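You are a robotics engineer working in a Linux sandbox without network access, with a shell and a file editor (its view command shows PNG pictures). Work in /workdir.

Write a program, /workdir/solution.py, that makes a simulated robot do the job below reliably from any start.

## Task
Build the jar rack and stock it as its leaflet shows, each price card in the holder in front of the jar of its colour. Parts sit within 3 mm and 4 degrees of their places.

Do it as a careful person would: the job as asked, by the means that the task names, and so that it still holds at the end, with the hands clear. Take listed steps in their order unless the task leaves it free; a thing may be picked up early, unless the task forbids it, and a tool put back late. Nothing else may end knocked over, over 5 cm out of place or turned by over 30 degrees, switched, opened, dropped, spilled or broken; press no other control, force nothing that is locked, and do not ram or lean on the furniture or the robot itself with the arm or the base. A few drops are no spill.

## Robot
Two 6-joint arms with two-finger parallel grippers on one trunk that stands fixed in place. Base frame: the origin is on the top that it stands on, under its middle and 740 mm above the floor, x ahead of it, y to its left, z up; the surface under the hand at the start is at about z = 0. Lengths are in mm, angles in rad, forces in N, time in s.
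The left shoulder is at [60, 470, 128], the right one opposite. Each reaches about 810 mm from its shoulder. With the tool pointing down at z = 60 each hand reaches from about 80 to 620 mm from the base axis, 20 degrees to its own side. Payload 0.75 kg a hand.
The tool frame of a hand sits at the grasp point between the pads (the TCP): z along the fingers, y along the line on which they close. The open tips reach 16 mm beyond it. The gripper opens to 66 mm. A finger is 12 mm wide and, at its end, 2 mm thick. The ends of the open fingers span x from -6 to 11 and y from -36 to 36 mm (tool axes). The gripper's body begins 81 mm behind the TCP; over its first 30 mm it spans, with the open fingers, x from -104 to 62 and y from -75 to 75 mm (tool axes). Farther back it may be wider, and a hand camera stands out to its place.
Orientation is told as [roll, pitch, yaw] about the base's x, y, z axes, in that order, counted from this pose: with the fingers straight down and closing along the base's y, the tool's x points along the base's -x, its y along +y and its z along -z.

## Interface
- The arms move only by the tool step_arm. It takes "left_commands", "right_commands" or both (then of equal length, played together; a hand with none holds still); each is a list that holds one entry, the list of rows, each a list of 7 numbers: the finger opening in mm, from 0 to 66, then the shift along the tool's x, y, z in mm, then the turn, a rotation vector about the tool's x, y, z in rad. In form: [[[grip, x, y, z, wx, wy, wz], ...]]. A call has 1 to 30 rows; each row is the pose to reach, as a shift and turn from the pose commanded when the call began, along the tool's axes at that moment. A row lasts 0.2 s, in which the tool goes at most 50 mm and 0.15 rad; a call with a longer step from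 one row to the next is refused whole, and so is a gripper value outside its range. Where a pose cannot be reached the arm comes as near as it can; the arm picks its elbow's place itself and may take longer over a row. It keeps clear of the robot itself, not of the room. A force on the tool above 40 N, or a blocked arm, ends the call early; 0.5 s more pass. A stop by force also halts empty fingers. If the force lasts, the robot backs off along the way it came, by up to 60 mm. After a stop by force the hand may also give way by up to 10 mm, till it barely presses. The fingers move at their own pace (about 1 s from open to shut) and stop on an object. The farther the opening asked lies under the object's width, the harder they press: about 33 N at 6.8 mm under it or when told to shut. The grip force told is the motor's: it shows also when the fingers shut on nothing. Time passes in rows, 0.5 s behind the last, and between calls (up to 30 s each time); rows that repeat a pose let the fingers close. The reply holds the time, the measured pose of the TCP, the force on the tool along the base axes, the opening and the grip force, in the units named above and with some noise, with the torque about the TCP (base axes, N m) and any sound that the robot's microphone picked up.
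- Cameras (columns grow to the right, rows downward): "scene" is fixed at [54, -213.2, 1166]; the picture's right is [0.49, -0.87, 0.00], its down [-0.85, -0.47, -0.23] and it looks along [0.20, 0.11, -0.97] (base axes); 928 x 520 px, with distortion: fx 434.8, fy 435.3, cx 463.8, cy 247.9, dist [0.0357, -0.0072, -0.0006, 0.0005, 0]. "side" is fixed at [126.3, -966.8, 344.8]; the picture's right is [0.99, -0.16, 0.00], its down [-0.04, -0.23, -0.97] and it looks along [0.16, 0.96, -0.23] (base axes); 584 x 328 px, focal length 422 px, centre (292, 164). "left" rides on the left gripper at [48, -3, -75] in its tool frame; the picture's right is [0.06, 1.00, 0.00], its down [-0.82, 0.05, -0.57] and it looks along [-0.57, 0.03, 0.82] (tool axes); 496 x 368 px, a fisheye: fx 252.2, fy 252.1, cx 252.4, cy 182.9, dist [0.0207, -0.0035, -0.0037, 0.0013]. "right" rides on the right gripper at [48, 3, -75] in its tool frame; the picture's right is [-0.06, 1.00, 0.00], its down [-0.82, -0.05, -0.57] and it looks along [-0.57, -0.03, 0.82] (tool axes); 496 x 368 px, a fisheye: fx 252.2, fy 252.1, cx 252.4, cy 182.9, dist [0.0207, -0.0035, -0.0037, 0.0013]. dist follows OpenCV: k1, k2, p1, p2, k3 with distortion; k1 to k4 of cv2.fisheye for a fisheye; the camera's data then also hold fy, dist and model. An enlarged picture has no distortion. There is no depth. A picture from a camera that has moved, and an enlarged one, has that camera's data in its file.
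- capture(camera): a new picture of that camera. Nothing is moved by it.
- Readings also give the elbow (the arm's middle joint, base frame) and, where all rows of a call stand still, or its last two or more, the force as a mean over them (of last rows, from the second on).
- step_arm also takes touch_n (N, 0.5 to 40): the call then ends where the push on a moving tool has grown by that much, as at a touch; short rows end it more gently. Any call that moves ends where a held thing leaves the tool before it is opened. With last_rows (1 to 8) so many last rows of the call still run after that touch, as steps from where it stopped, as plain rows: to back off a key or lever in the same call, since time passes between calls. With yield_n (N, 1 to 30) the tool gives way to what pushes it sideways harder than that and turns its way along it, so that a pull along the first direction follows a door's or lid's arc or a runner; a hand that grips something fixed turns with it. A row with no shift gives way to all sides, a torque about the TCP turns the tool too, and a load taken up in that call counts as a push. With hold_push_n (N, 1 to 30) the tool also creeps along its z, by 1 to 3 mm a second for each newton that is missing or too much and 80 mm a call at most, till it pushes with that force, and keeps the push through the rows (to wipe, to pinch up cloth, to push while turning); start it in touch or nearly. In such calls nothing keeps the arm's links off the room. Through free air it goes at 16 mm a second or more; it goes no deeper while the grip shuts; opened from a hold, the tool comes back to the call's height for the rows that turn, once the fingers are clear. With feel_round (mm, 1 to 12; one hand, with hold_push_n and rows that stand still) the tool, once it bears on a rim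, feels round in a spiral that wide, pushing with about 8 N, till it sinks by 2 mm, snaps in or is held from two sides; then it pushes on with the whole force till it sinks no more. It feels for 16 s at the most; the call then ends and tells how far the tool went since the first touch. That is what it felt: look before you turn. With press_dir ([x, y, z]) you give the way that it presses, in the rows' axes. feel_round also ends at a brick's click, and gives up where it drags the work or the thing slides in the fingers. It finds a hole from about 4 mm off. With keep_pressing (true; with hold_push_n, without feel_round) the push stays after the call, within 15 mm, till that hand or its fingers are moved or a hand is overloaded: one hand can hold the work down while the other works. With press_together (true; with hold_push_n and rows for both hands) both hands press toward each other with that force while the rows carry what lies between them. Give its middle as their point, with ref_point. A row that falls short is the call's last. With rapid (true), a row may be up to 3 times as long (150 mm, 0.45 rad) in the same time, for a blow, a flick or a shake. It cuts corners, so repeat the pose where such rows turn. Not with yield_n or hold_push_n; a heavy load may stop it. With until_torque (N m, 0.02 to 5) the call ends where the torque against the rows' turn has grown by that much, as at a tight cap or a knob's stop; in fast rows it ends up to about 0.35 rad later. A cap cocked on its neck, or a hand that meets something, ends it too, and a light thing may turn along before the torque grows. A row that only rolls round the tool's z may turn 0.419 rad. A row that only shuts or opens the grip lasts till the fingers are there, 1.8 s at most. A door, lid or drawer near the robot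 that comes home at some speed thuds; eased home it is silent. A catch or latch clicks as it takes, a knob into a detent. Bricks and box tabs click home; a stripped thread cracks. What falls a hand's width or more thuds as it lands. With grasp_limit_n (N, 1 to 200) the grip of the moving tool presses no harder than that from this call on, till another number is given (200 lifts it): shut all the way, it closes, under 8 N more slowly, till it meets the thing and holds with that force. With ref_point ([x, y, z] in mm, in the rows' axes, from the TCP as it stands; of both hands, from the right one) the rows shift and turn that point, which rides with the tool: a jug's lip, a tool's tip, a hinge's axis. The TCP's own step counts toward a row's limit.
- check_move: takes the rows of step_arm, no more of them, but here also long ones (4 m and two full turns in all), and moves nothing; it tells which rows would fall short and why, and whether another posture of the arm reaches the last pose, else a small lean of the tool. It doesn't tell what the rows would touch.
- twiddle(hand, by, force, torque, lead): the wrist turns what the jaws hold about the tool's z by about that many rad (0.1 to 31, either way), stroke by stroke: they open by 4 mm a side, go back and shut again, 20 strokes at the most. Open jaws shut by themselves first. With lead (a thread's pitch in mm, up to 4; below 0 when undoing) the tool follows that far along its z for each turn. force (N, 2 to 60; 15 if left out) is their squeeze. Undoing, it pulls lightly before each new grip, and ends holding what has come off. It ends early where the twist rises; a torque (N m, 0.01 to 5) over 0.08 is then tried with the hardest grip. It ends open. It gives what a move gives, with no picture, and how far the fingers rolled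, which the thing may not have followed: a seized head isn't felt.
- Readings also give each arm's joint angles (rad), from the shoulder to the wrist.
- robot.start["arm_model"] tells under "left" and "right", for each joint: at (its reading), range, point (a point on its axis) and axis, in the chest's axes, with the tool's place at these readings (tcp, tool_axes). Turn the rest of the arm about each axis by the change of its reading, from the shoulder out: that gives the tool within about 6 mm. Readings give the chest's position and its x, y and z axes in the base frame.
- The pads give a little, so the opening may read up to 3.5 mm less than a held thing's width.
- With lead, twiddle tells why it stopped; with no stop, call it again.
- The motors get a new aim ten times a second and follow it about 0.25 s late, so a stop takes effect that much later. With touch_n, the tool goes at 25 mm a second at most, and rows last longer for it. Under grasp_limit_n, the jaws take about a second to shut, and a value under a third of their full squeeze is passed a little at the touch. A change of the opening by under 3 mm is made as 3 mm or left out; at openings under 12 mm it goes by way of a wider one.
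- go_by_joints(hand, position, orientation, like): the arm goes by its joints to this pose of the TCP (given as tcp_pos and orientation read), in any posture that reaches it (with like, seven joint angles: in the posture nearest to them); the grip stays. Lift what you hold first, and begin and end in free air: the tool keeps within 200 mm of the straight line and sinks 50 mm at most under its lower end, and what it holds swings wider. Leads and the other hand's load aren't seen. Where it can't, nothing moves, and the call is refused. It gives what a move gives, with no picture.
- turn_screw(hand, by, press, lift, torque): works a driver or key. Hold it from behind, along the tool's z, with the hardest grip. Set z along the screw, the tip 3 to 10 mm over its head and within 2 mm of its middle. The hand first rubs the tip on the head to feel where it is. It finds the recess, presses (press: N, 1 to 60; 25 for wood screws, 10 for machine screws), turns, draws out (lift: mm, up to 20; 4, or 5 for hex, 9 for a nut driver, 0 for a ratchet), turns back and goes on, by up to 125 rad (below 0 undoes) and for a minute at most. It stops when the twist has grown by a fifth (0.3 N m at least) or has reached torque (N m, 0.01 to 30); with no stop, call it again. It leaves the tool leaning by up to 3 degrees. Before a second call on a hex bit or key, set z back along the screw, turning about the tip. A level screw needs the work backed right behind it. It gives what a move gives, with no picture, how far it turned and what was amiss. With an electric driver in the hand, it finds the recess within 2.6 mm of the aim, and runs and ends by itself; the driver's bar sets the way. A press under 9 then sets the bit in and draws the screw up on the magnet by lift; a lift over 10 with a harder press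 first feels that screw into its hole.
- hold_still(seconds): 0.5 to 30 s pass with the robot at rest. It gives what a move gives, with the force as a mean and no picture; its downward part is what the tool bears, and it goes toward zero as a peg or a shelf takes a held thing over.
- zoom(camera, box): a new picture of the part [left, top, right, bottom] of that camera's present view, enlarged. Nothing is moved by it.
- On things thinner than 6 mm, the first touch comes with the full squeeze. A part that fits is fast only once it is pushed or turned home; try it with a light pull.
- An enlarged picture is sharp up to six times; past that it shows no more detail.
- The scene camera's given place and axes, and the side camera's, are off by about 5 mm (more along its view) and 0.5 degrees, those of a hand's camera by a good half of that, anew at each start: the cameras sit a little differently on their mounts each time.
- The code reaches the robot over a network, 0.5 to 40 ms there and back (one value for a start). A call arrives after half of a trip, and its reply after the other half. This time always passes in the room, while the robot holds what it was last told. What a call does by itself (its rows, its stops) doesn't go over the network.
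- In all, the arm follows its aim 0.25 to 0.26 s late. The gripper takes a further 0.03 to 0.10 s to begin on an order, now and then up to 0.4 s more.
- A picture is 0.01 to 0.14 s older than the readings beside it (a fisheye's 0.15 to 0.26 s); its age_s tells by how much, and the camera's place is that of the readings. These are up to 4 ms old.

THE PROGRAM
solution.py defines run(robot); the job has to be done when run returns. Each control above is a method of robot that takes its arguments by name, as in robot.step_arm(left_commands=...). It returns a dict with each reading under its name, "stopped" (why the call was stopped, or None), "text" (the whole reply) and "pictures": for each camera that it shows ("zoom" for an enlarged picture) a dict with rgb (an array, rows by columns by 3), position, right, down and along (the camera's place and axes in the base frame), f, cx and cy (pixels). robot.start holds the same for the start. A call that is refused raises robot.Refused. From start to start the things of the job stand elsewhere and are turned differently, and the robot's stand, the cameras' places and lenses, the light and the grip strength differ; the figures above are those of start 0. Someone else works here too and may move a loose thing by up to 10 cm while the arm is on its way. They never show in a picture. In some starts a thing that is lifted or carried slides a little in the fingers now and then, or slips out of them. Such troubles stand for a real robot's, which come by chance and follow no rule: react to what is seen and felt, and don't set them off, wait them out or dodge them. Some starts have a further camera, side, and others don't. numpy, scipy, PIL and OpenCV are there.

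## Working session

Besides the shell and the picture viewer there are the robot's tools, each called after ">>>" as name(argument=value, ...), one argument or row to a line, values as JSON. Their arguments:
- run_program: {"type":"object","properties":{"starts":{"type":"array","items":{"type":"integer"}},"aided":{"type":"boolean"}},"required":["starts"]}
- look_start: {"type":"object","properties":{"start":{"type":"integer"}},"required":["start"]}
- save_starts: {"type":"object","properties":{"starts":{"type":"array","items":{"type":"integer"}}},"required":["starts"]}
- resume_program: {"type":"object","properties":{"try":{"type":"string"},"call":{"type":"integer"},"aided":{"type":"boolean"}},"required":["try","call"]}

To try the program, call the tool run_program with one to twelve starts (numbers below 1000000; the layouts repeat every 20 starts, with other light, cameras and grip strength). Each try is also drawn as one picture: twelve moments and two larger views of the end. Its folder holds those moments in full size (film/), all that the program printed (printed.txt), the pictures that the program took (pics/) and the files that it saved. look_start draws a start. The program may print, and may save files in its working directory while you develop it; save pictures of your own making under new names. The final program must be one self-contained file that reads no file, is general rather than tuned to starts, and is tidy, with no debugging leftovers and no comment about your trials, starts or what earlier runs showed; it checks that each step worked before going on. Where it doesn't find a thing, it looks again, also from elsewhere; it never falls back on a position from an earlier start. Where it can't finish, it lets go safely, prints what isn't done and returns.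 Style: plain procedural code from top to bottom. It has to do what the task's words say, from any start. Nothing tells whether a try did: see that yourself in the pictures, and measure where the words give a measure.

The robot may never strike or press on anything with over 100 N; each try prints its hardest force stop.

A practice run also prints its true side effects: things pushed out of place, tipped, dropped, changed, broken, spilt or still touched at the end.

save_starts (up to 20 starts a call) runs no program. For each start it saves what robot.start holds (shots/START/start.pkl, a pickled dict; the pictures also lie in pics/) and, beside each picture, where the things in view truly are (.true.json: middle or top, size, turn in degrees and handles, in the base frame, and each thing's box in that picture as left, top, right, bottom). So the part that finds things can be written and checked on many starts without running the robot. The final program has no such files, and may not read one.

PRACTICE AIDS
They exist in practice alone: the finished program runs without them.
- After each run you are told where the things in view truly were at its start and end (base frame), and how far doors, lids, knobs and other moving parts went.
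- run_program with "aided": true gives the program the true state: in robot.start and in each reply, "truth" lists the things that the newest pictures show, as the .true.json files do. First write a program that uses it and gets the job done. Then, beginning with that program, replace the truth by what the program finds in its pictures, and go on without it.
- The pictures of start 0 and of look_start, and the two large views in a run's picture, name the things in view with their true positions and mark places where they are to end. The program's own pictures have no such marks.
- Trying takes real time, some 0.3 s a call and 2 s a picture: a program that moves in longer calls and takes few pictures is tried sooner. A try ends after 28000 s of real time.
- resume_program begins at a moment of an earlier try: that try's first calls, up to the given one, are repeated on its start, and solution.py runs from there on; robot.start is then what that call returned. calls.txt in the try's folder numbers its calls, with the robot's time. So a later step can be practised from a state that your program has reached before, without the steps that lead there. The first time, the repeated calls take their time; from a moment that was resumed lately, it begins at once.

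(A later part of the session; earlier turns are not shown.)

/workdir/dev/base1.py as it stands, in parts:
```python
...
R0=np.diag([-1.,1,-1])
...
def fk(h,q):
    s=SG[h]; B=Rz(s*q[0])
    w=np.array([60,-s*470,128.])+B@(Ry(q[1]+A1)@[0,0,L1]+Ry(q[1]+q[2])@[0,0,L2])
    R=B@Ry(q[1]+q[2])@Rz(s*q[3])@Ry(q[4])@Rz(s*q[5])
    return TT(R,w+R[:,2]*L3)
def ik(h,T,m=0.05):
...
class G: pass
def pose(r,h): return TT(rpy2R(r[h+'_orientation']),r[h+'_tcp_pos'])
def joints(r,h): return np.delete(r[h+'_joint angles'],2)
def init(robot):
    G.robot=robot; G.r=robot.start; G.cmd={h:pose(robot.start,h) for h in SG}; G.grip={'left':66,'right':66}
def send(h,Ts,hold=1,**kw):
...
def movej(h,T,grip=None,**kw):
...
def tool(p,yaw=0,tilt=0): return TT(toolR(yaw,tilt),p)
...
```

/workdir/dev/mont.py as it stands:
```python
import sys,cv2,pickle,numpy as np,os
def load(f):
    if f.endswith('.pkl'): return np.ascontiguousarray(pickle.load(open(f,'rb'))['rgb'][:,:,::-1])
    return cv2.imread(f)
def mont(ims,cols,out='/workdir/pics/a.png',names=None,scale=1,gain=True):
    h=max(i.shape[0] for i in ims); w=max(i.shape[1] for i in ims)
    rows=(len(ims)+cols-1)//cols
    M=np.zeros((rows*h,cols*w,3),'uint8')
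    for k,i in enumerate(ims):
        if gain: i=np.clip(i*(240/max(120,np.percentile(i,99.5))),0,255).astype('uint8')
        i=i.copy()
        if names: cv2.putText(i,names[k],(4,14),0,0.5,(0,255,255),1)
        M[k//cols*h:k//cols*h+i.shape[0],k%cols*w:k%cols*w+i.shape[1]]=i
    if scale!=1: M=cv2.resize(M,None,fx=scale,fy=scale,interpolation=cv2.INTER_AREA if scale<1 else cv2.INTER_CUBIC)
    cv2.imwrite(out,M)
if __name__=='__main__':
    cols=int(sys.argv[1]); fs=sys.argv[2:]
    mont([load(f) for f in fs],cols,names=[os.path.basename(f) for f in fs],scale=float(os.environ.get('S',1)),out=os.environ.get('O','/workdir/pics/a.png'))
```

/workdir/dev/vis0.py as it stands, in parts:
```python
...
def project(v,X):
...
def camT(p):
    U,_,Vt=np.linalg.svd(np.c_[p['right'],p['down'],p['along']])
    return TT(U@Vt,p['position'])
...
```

View /workdir/pics/a.png

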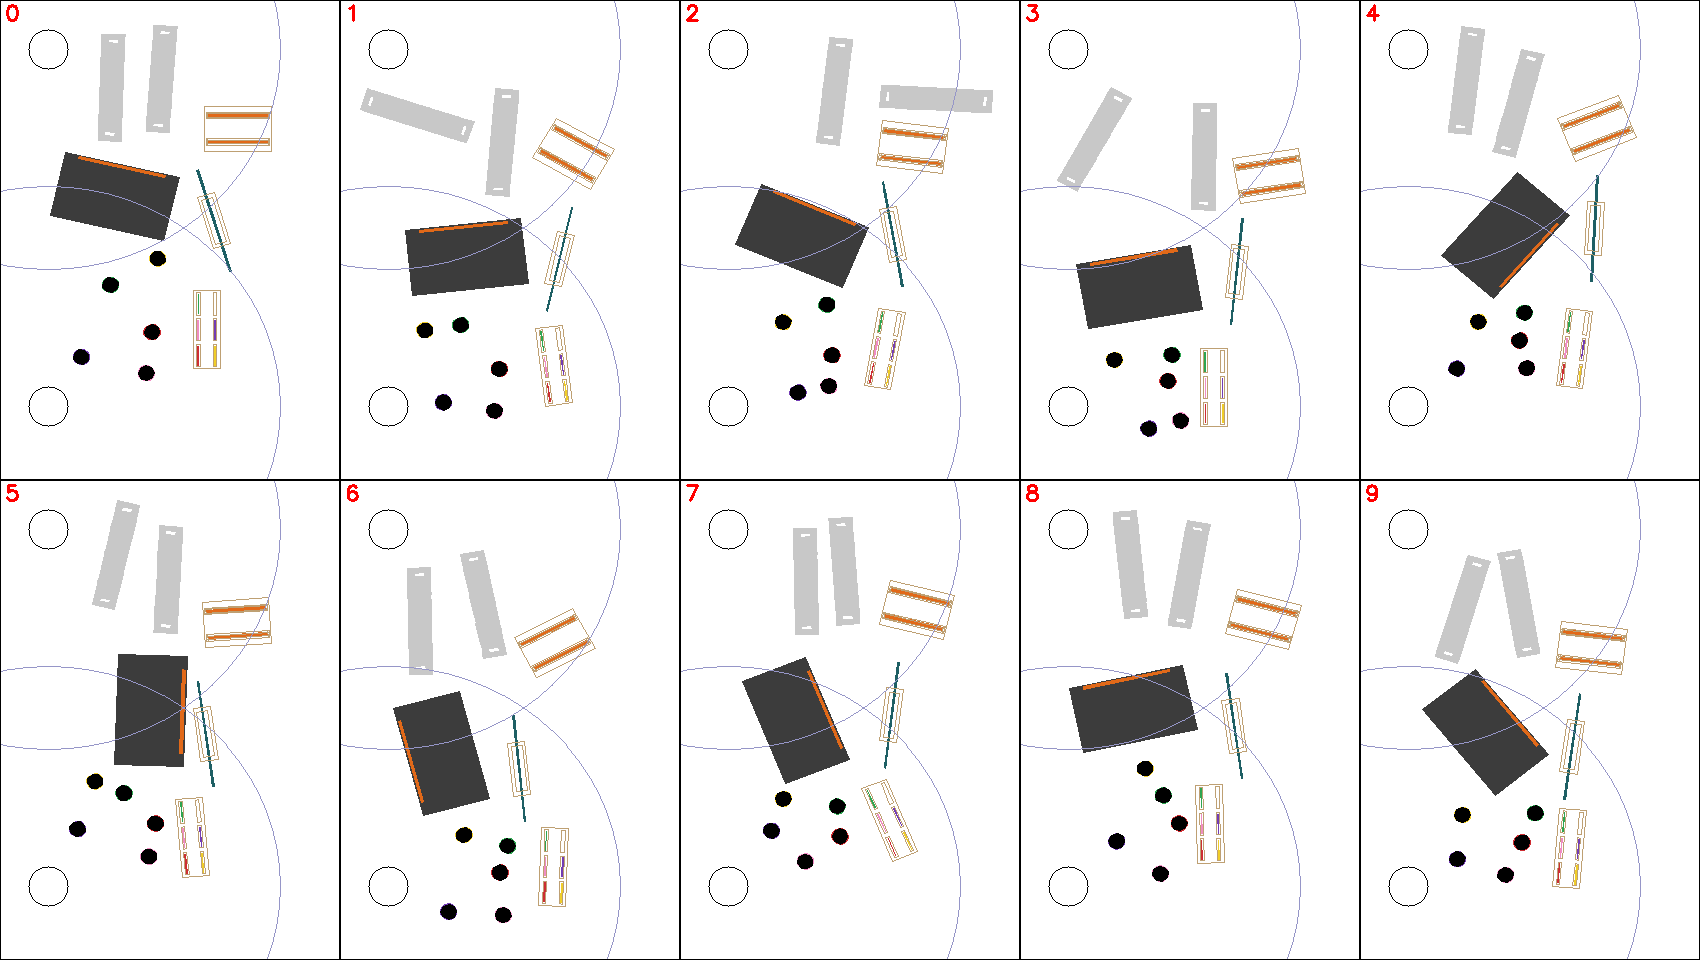

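View /workdir/pics/b.png

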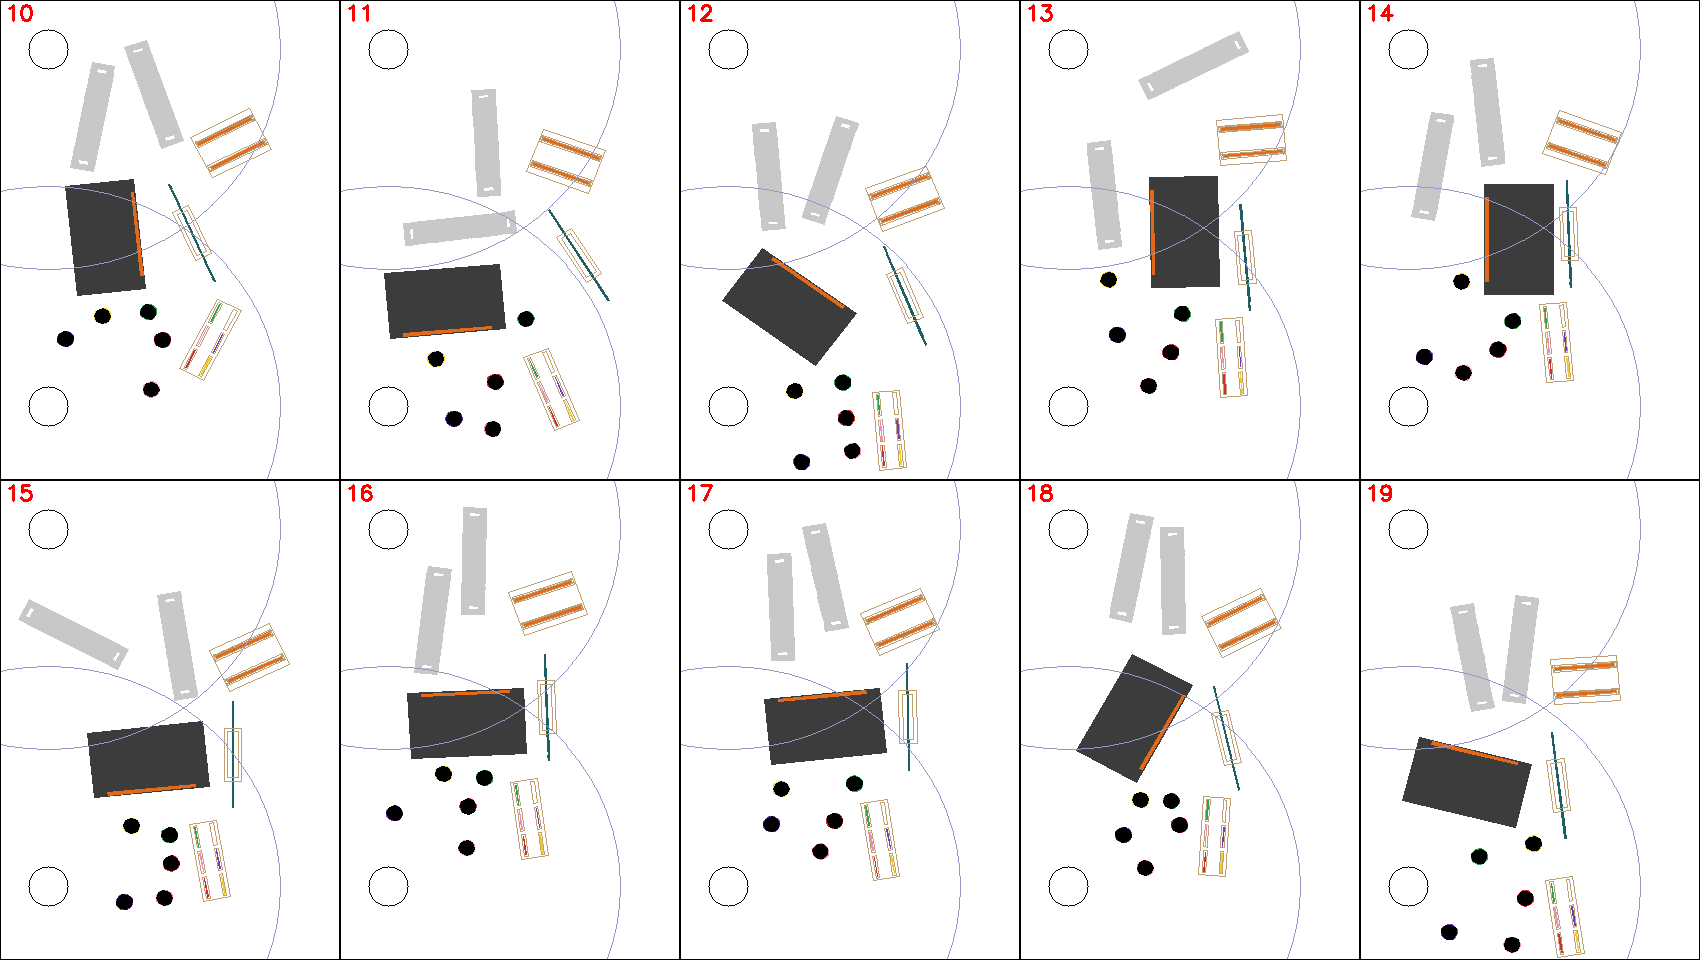

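```bash
cd /workdir; cat dev/base1.py > solution.py; cat >> solution.py <<'E'
def R2rpy(R): return [float(a) for a in Rot.from_matrix(R@R0).as_euler('xyz')]
def run(robot):
    init(robot); log=[]
    h='right'
    movej('left',tool([250,640,300],45))
    def rec(tag): log.append((tag,ik(h,G.cmd[h],-1),joints(G.r,h),G.cmd[h].copy(),pose(G.r,h),G.r[h+'_contact_force'],G.r['time_s']))
    for P0 in (tool([300,-100,260],30,10),tool([300,-400,200],-40,0)):
        G.r=robot.go_by_joints(hand=h,position=[float(a) for a in P0[:3,3]],orientation=R2rpy(P0[:3,:3]))
        print(G.r['text'][:700]); G.cmd[h]=P0; rec('go')
        for k in range(2):
            G.r=robot.hold_still(seconds=2); rec('still')
        q0=ik(h,P0)
        for amp,n in((0.03,10),):
            for f in list(range(1,n+1))+list(range(n-1,-n-1,-1))+list(range(-n+1,1)):
                send(h,[fk(h,q0+amp*f/n*np.array([.5,.5,-.7,1,1,1]))],hold=0); rec('joint')
        for k in range(2):
            G.r=robot.hold_still(seconds=2); rec('still')
        for z in list(range(-2,-21,-2))+list(range(-18,1,2)):
            T=P0.copy(); T[2,3]+=z; send(h,[T],hold=0); rec('z')
    pickle.dump(log,open('log.pkl','wb'))
E
```

```text
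(no output)
```

>>> run_program(
  starts=[0,7],
)

```text
start 0: the program ran to its end; ended at 113 s after 131 calls; force stops 0; side effects: none; picture: runs/007_start0/film.png
truly, at the start (base frame, mm): jar rack base middle [227.0, 83.0, 15.0], turned 167.0 degrees; stepped side panel middle [535.0, 296.0, 104.0], turned -90.0 degrees; stepped side panel middle [535.0, 226.0, 104.0], turned -90.0 degrees; jar shelf middle [219.0, 369.0, 9.0], turned -92.0 degrees; jar shelf middle [344.0, 392.0, 9.0], turned -94.0 degrees; rack sign middle [475.0, 19.0, 36.0], turned -73.0 degrees; red sweet jar middle [320.0, -274.0, 30.0], turned -97.0 degrees; red price card middle [435.0, -336.0, 25.0], turned -90.0 degrees; yellow sweet jar middle [334.0, -81.0, 30.0], turned -112.0 degrees; yellow price card middle [477.0, -336.0, 25.0], turned -90.0 degrees; green sweet jar middle [216.0, -150.0, 30.0], turned -72.0 degrees; green price card middle [436.0, -200.0, 25.0], turned -90.0 degrees; purple sweet jar middle [143.0, -339.0, 30.0], turned -73.0 degrees; purple price card middle [478.0, -268.0, 25.0], turned -90.0 degrees; pink sweet jar middle [306.0, -382.0, 30.0], turned -84.0 degrees; pink price card middle [435.0, -268.0, 25.0], turned -90.0 degrees
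truly, at the end (base frame, mm): jar rack base middle [227.0, 83.0, 15.0], turned 167.0 degrees; stepped side panel middle [535.0, 296.0, 104.0], turned -90.0 degrees; stepped side panel middle [535.0, 226.0, 104.0], turned -90.0 degrees; jar shelf middle [219.0, 369.0, 9.0], turned -92.0 degrees; jar shelf middle [344.0, 392.0, 9.0], turned -94.0 degrees; rack sign middle [475.0, 19.0, 36.0], turned -73.0 degrees; red sweet jar middle [320.0, -274.0, 30.0], turned -97.0 degrees; red price card middle [435.0, -336.0, 25.0], turned -90.0 degrees; yellow sweet jar middle [334.0, -81.0, 30.0], turned -112.0 degrees; yellow price card middle [477.0, -336.0, 25.0], turned -90.0 degrees; green sweet jar middle [216.0, -150.0, 30.0], turned -72.0 degrees; green price card middle [436.0, -200.0, 25.0], turned -90.0 degrees; purple sweet jar middle [143.0, -339.0, 30.0], turned -73.0 degrees; purple price card middle [478.0, -268.0, 25.0], turned -90.0 degrees; pink sweet jar middle [306.0, -382.0, 30.0], turned -84.0 degrees; pink price card middle [435.0, -268.0, 25.0], turned -90.0 degrees
time_s: 5.5
left_tcp_pos: [251.9, 641.3, 294.5]
left_orientation: [-0.021, 0.014, 0.782]
left_contact_force: [4.4, 5.2, 2.9]
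left_wrist_torque: [0.21, -0.16, 0.01]
left_finger_gap: 65.9
left_grip_force: 0.1
left_joint angles: [-0.744, -0.305, 0.0, 1.669, 0.021, 1.794, 0.042]
left_elbow: [35.1, 447.0, 432.0]
right_tcp_pos: [300.3, -97.1, 246.6]
right_orientation: [-0.009, -0.143, 0.523]
right_contact_force: [7.0, 13.0, 6.1]
right_wrist_torque: [-0.11, 0.2, 0.02]
right_finger_gap: 65.9
right_grip_force: 0.1
right_joint angles: [1.033, 0.215, 0.0, 1.237, -0.077, 1.571, 0.504]
right_elbow: [122.1, -365.2, 409.0]
chest position: [-0.1, 0.1, 127.9]
chest axes: [[1.0, 0.0, 0.0], [0.0, 1.0, 0.0], [0
time_s: 60.2
left_tcp_pos: [249.8, 639.8, 294.9]
left_orientation: [-0.021, 0.016, 0.783]
left_contact_force: [-0.2, 1.1, 0.5]
left_wrist_torque: [0.02, -0.01, -0.01]
left_finger_gap: 65.9
left_grip_force: 0.1
left_joint angles: [-0.747, -0.312, 0.0, 1.674, 0.023, 1.798, 0.04]
left_elbow: [34.0, 446.0, 432.0]
right_tcp_pos: [301.0, -399.9, 196.7]
right_orientation: [-0.017, 0.005, -0.695]
right_contact_force: [7.1, 2.9, 3.1]
right_wrist_torque: [-0.16, 0.17, -0.01]
right_finger_gap: 65.9
right_grip_force: 0.1
right_joint angles: [0.288, -0.34, 0.0, 2.025, -0.005, 1.473, 0.984]
right_elbow: [17.8, -482.0, 430.8]
chest position: [-0.1, 0.1, 127.9]
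chest axes: [[1.0, -0.0001, 0.0], [0.0001, 1.0

start 7: the program ran to its end; ended at 115 s after 131 calls; force stops 0; side effects: none; picture: runs/007_start7/film.png
truly, at the start (base frame, mm): jar rack base middle [229.0, -33.0, 15.0], turned 112.0 degrees; stepped side panel middle [541.0, 292.0, 104.0], turned -104.0 degrees; stepped side panel middle [524.0, 225.0, 104.0], turned -104.0 degrees; jar shelf middle [255.0, 333.0, 9.0], turned -89.0 degrees; jar shelf middle [351.0, 360.0, 9.0], turned -86.0 degrees; rack sign middle [469.0, -19.0, 36.0], turned -97.0 degrees; red sweet jar middle [340.0, -338.0, 30.0], turned -89.0 degrees; red price card middle [470.0, -366.0, 25.0], turned -68.0 degrees; yellow sweet jar middle [198.0, -239.0, 30.0], turned 88.0 degrees; yellow price card middle [509.0, -350.0, 25.0], turned -68.0 degrees; green sweet jar middle [333.0, -259.0, 30.0], turned -79.0 degrees; green price card middle [418.0, -240.0, 25.0], turned -68.0 degrees; purple sweet jar middle [169.0, -323.0, 30.0], turned 12.0 degrees; purple price card middle [484.0, -287.0, 25.0], turned -68.0 degrees; pink sweet jar middle [253.0, -404.0, 30.0], turned -76.0 degrees; pink price card middle [444.0, -303.0, 25.0], turned -68.0 degrees
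truly, at the end (base frame, mm): jar rack base middle [229.0, -33.0, 15.0], turned 112.0 degrees; stepped side panel middle [541.0, 292.0, 104.0], turned -104.0 degrees; stepped side panel middle [524.0, 225.0, 104.0], turned -104.0 degrees; jar shelf middle [255.0, 333.0, 9.0], turned -89.0 degrees; jar shelf middle [351.0, 360.0, 9.0], turned -86.0 degrees; rack sign middle [469.0, -19.0, 36.0], turned -97.0 degrees; red sweet jar middle [340.0, -338.0, 30.0], turned -89.0 degrees; red price card middle [470.0, -366.0, 25.0], turned -68.0 degrees; yellow sweet jar middle [198.0, -239.0, 30.0], turned 88.0 degrees; yellow price card middle [509.0, -350.0, 25.0], turned -68.0 degrees; green sweet jar middle [333.0, -259.0, 30.0], turned -79.0 degrees; green price card middle [418.0, -240.0, 25.0], turned -68.0 degrees; purple sweet jar middle [169.0, -323.0, 30.0], turned 12.0 degrees; purple price card middle [484.0, -287.0, 25.0], turned -68.0 degrees; pink sweet jar middle [253.0, -404.0, 30.0], turned -76.0 degrees; pink price card middle [444.0, -303.0, 25.0], turned -68.0 degrees
time_s: 7.4
left_tcp_pos: [250.0, 642.1, 291.2]
left_orientation: [-0.023, 0.026, 0.785]
left_contact_force: [5.6, 5.4, 5.2]
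left_wrist_torque: [-0.21, 0.13, 0.0]
left_finger_gap: 66.0
left_grip_force: 0.1
left_joint angles: [-0.754, -0.304, 0.0, 1.677, 0.024, 1.792, 0.037]
left_elbow: [35.9, 448.0, 432.0]
right_tcp_pos: [298.1, -101.7, 252.7]
right_orientation: [-0.007, -0.154, 0.525]
right_contact_force: [-4.6, -8.3, -4.2]
right_wrist_torque: [-0.21, 0.18, 0.01]
right_finger_gap: 66.0
right_grip_force: 0.0
right_joint angles: [1.033, 0.188, 0.0, 1.253, -0.08, 1.569, 0.503]
right_elbow: [119.1, -371.1, 412.1]
chest position: [-0.1, -0.0, 128.0]
chest axes: [[1.0, 0.0, 0.0], [0.0, 1.0, 0.0],
time_s: 62.1
left_tcp_pos: [248.4, 641.6, 291.5]
left_orientation: [-0.021, 0.019, 0.787]
left_contact_force: [1.2, 1.5, 1.3]
left_wrist_torque: [0.01, 0.0, 0.0]
left_finger_gap: 66.0
left_grip_force: 0.0
left_joint angles: [-0.756, -0.312, 0.0, 1.684, 0.023, 1.789, 0.037]
left_elbow: [34.0, 446.1, 431.9]
right_tcp_pos: [300.3, -399.6, 196.2]
right_orientation: [-0.016, 0.007, -0.693]
right_contact_force: [6.2, 2.3, 3.5]
right_wrist_torque: [-0.14, 0.2, 0.02]
right_finger_gap: 66.0
right_grip_force: 0.0
right_joint angles: [0.286, -0.34, 0.0, 2.028, -0.002, 1.473, 0.979]
right_elbow: [18.0, -482.1, 431.0]
chest position: [-0.1, -0.0, 128.0]
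chest axes: [[1.0, 0.0, 0.0], [0.0, 1.0, 0.0], [0.0
```

```bash
cd /workdir; python3 - <<'E'
import pickle,numpy as np
np.set_printoptions(linewidth=200,suppress=True,precision=1)
log=pickle.load(open('runs/007_start0/log.pkl','rb'))
q0=log[0][1]
for i,(t,qc,q,C,T,F,tm) in enumerate(log[:65]):
    if i<16 or i%2==0 or i>42: print(i,t,((qc-q0)*1000)[0].round(0),(q-qc)*1000,T[:3,3]-C[:3,3],F)
E
sed -n 1,3p runs/007_start0/calls.txt; tail -c 900 runs/007_start0/printed.txt
```

```text
0 go 0.0 [-0.8 31.3 -0.4  7.9  3.1  0.1] [  0.3   2.9 -13.4] [7.0, 13.0, 6.1]
1 still 0.0 [-0.8 29.3  1.6  7.9  1.1  0.1] [  0.4   2.7 -13.4] [6.4, 11.3, 3.9]
2 still 0.0 [-0.8 27.3  3.6  5.9 -0.9  0.1] [  0.4   2.5 -13.3] [4.9, 9.9, 3.6]
3 joint 2.0 [-2.3 25.8  5.7  1.9  0.1 -2.9] [  1.5   1.6 -13.1] [3.4, 3.8, -0.1]
4 joint 3.0 [ 1.2 24.3  7.8 -1.1 -2.9  0.1] [  0.7   2.3 -12.6] [4.1, 5.6, 0.0]
5 joint 4.0 [-0.3 22.8  9.9 -1.1 -0.9 -2.9] [  0.3   1.2 -12.8] [1.1, 0.5, -1.4]
6 joint 6.0 [-1.8 21.3 12.  -4.1 -3.9 -5.9] [  1.3   0.6 -12.6] [4.0, 6.8, 1.4]
7 joint 8.0 [ 0.7 17.8 14.1 -3.1 -1.9  1.1] [  0.7  -0.1 -12.4] [0.4, -1.7, -4.2]
8 joint 9.0 [ 1.2 16.3 12.2 -6.1 -0.9 -1.9] [  0.8  -0.7 -11.4] [-2.7, -5.4, -6.0]
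9 joint 10.0 [-0.3 14.8 14.3  0.9 -1.9 -2.9] [ -0.2  -0.2 -11.3] [-2.2, -4.3, -6.0]
10 joint 12.0 [-1.8 13.3 15.4 -2.1 -4.9 -5.9] [  0.9  -0.7 -11. ] [-2.5, -4.9, -4.9]
11 joint 14.0 [-3.3 11.8 17.5 -1.1 -4.9  0.1] [  1.1  -1.3 -10.8] [-3.0, -6.1, -5.6]
12 joint 15.0 [-4.8 10.3 17.6 -1.1 -4.9 -2.9] [  1.3  -1.8 -10.4] [-2.8, -6.3, -6.3]
13 joint 14.0 [-3.3 11.8 11.5  3.9  0.1  0.1] [ 0.4 -1.1 -9.2] [-4.5, -6.3, -7.2]
14 joint 12.0 [-1.8 13.3  9.4  2.9  3.1  3.1] [-0.3 -0.7 -9.2] [0.5, 0.0, 0.0]
15 joint 10.0 [-2.3 14.8  7.3  5.9  6.1 -4.9] [-0.9 -0.3 -9.4] [-0.5, -1.0, -0.6]
16 joint 9.0 [-0.8 16.3  5.2  8.9  9.1 -1.9] [-1.8  0.2 -9.4] [-2.4, -3.4, -3.9]
18 joint 6.0 [ 2.2 19.3  3.   4.9  3.1  2.1] [-0.9  1.8 -9.5] [5.8, 9.6, 4.9]
20 joint 3.0 [ 0.2 22.3 -1.2  6.9  6.1  3.1] [-0.2  2.1 -9.9] [2.4, 5.4, 2.8]
22 joint 0.0 [-0.8 25.3  3.6  4.9 -0.9 -0.9] [  0.4   2.3 -12.4] [2.3, 3.0, -0.2]
24 joint -3.0 [ 2.2 27.3 -0.6  4.9  9.1  3.1] [ -1.2   2.3 -12.2] [1.4, 2.5, -1.3]
26 joint -6.0 [ 3.2 30.3 -4.8  3.9 11.1  4.1] [ -0.9   2.9 -12.1] [3.9, 7.3, 3.5]
28 joint -9.0 [ 1.2 31.3 -4.   3.9  7.1 -0.9] [  0.3   3.6 -12.6] [6.6, 12.9, 5.7]
30 joint -12.0 [ 3.2 32.3 -6.2  3.9  9.1  3.1] [ -0.6   3.7 -12.4] [6.4, 12.5, 4.9]
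32 joint -15.0 [ 2.2 35.3 -7.4  4.9 12.1  6.1] [ -0.2   3.8 -13. ] [5.5, 9.9, 3.7]
34 joint -12.0 [-0.8 30.3 -3.2  0.9  4.1  0.1] [  1.7   2.5 -12.6] [5.1, 9.2, 3.7]
36 joint -9.0 [ 0.2 27.3  3.  -2.1  2.1 -3.9] [  2.2   1.5 -12.8] [3.8, 6.5, 2.1]
38 joint -6.0 [-1.8 23.3  7.2 -4.1  3.1 -8.9] [  1.7  -0.  -12.7] [-0.1, 0.0, -3.5]
40 joint -3.0 [-0.8 20.3 11.4 -3.1 -2.9 -3.9] [  1.5   0.2 -12.2] [1.8, 2.0, -1.8]
42 joint 0.0 [ 1.2 17.3 10.6 -4.1  1.1 -6.9] [  0.3  -0.4 -11. ] [-0.6, -1.5, -2.1]
43 still 0.0 [ 1.2 17.3 10.6 -4.1  1.1 -6.9] [  0.3  -0.3 -10.6] [-0.2, -2.0, -2.1]
44 still 0.0 [ 1.2 17.3  8.6 -4.1  1.1 -6.9] [  0.4  -0.1 -10.3] [-0.4, -1.7, -2.4]
45 z 0.0 [ 1.2 18.4  0.4 -4.1  6.2 -5.6] [ 0.4  0.1 -8.3] [2.0, 1.0, -0.2]
46 z 0.0 [ 1.2 19.5 -3.8 -1.1  8.3 -1.2] [ 0.1  1.3 -6.8] [4.0, 5.9, 5.4]
47 z 0.0 [ 1.2 20.5 -6.9 -1.1 10.4 -1.8] [ 0.4  1.1 -6.7] [3.8, 8.0, 4.4]
48 z 0.0 [ 1.2 21.4 -7.9 -1.1 10.4 -2.4] [ 0.2  1.5 -6.4] [3.0, 5.6, 4.6]
49 z 0.0 [ 1.2 22.3 -5.8 -1.   6.5 -3. ] [ 0.5  1.7 -7.7] [4.5, 6.9, 5.0]
50 z 0.0 [ 1.2 23.1 -7.6 -1.   6.4  0.4] [ 0.8  2.1 -7. ] [3.9, 5.4, 4.1]
51 z 0.0 [ 1.2 21.9 -0.4 -1.   3.4 -0.2] [ 0.5  1.7 -9.6] [4.8, 8.0, 5.1]
52 z 0.0 [ 1.2 22.6  1.  -0.9  3.3 -0.7] [  0.3   1.5 -10.1] [5.9, 8.4, 4.0]
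53 z 0.0 [ 1.2 23.2 -4.6 -0.9  6.3 -1.3] [ 0.6  1.9 -8.6] [5.2, 8.1, 4.7]
54 z 0.0 [ 1.2 23.8 -2.2 -0.9  3.1 -1.9] [  0.7   1.7 -10.1] [4.7, 8.1, 4.1]
55 z 0.0 [ 1.2 23.2  7.4 -0.9 -0.7 -1.3] [  0.3   1.1 -12.4] [-1.4, -0.7, -3.2]
56 z 0.0 [ 1.2 22.6 13.  -0.9 -0.7 -0.7] [ -0.1   0.  -14.3] [-1.5, -2.5, -4.9]
57 z 0.0 [ 1.2 21.9 13.6 -1.  -0.6 -0.2] [ -0.3   0.  -13.5] [-2.7, -2.6, -5.1]
58 z 0.0 [ 1.2 21.1 14.4 -1.  -3.6  0.4] [ -0.4   0.1 -14. ] [-1.0, -4.5, -5.2]
59 z 0.0 [ 1.2 20.3 19.2 -1.  -7.5  1. ] [  0.    0.  -14.5] [-0.5, -2.4, -4.2]
60 z 0.0 [ 1.2 19.4 13.1 -1.1 -1.6  1.6] [ -0.2  -0.3 -12.6] [-1.9, -5.6, -6.8]
61 z 0.0 [ 1.2 18.5 12.1 -1.1  1.4  2.2] [ -0.5  -0.4 -11.9] [-1.4, -3.6, -5.2]
62 z 0.0 [ 1.2 17.5 10.2 -1.1  1.3  2.8] [ -0.4   0.1 -10.7] [-3.9, -6.5, -5.8]
63 z 0.0 [ 1.2 16.4 12.4 -1.1  1.2  3.4] [ -0.6  -0.4 -11. ] [-3.8, -5.0, -6.3]
64 z 0.0 [ 1.2 15.3 12.6 -1.1  1.1  4.1] [ -0.6  -0.2 -10.1] [-3.8, -7.1, -6.3]
1 4.5 s step_arm
2 5.5 s go_by_joints
3 8.1 s hold_still
rce: 0.1
right_joint angles: [1.033, 0.215, 0.0, 1.237, -0.077, 1.571, 0.504]
right_elbow: [122.1, -365.2, 409.0]
chest position: [-0.1, 0.1, 127.9]
chest axes: [[1.0, 0.0, 0.0], [0.0, 1.0, 0.0], [0
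time_s: 60.2
left_tcp_pos: [249.8, 639.8, 294.9]
left_orientation: [-0.021, 0.016, 0.783]
left_contact_force: [-0.2, 1.1, 0.5]
left_wrist_torque: [0.02, -0.01, -0.01]
left_finger_gap: 65.9
left_grip_force: 0.1
left_joint angles: [-0.747, -0.312, 0.0, 1.674, 0.023, 1.798, 0.04]
left_elbow: [34.0, 446.0, 432.0]
right_tcp_pos: [301.0, -399.9, 196.7]
right_orientation: [-0.017, 0.005, -0.695]
right_contact_force: [7.1, 2.9, 3.1]
right_wrist_torque: [-0.16, 0.17, -0.01]
right_finger_gap: 65.9
right_grip_force: 0.1
right_joint angles: [0.288, -0.34, 0.0, 2.025, -0.005, 1.473, 0.984]
right_elbow: [17.8, -482.0, 430.8]
chest position: [-0.1, 0.1, 127.9]
chest axes: [[1.0, -0.0001, 0.0], [0.0001, 1.0
```

```bash
cd /workdir/dev; cat > rect2.py <<'E'
from ba import *
ims=[]
for s in range(20):
    st=pickle.load(open(f'/workdir/shots/{s}/start.pkl','rb')); v=dict(st['pictures']['scene']); v['T']=camT(v)
    xs=np.arange(-50,950,2.6); ys=np.arange(900,-750,-3.3)
    X=np.stack([*np.meshgrid(xs,ys),np.zeros((len(ys),len(xs)))],-1)
    im=cv2.remap(np.array(v['rgb'])[:,:,::-1].copy(),project(v,X).astype('f'),None,cv2.INTER_LINEAR)
    for x in(600,700): cv2.line(im,(int((x+50)/2.6),0),(int((x+50)/2.6),12),(0,0,255))
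    ims.append(im)
mont(ims[:10],5,gain=False,names=[str(i) for i in range(10)]); mont(ims[10:],5,gain=False,out='/workdir/pics/b.png',names=[str(i) for i in range(10,20)])
E
python3 rect2.py
```

```text
(no output)
```

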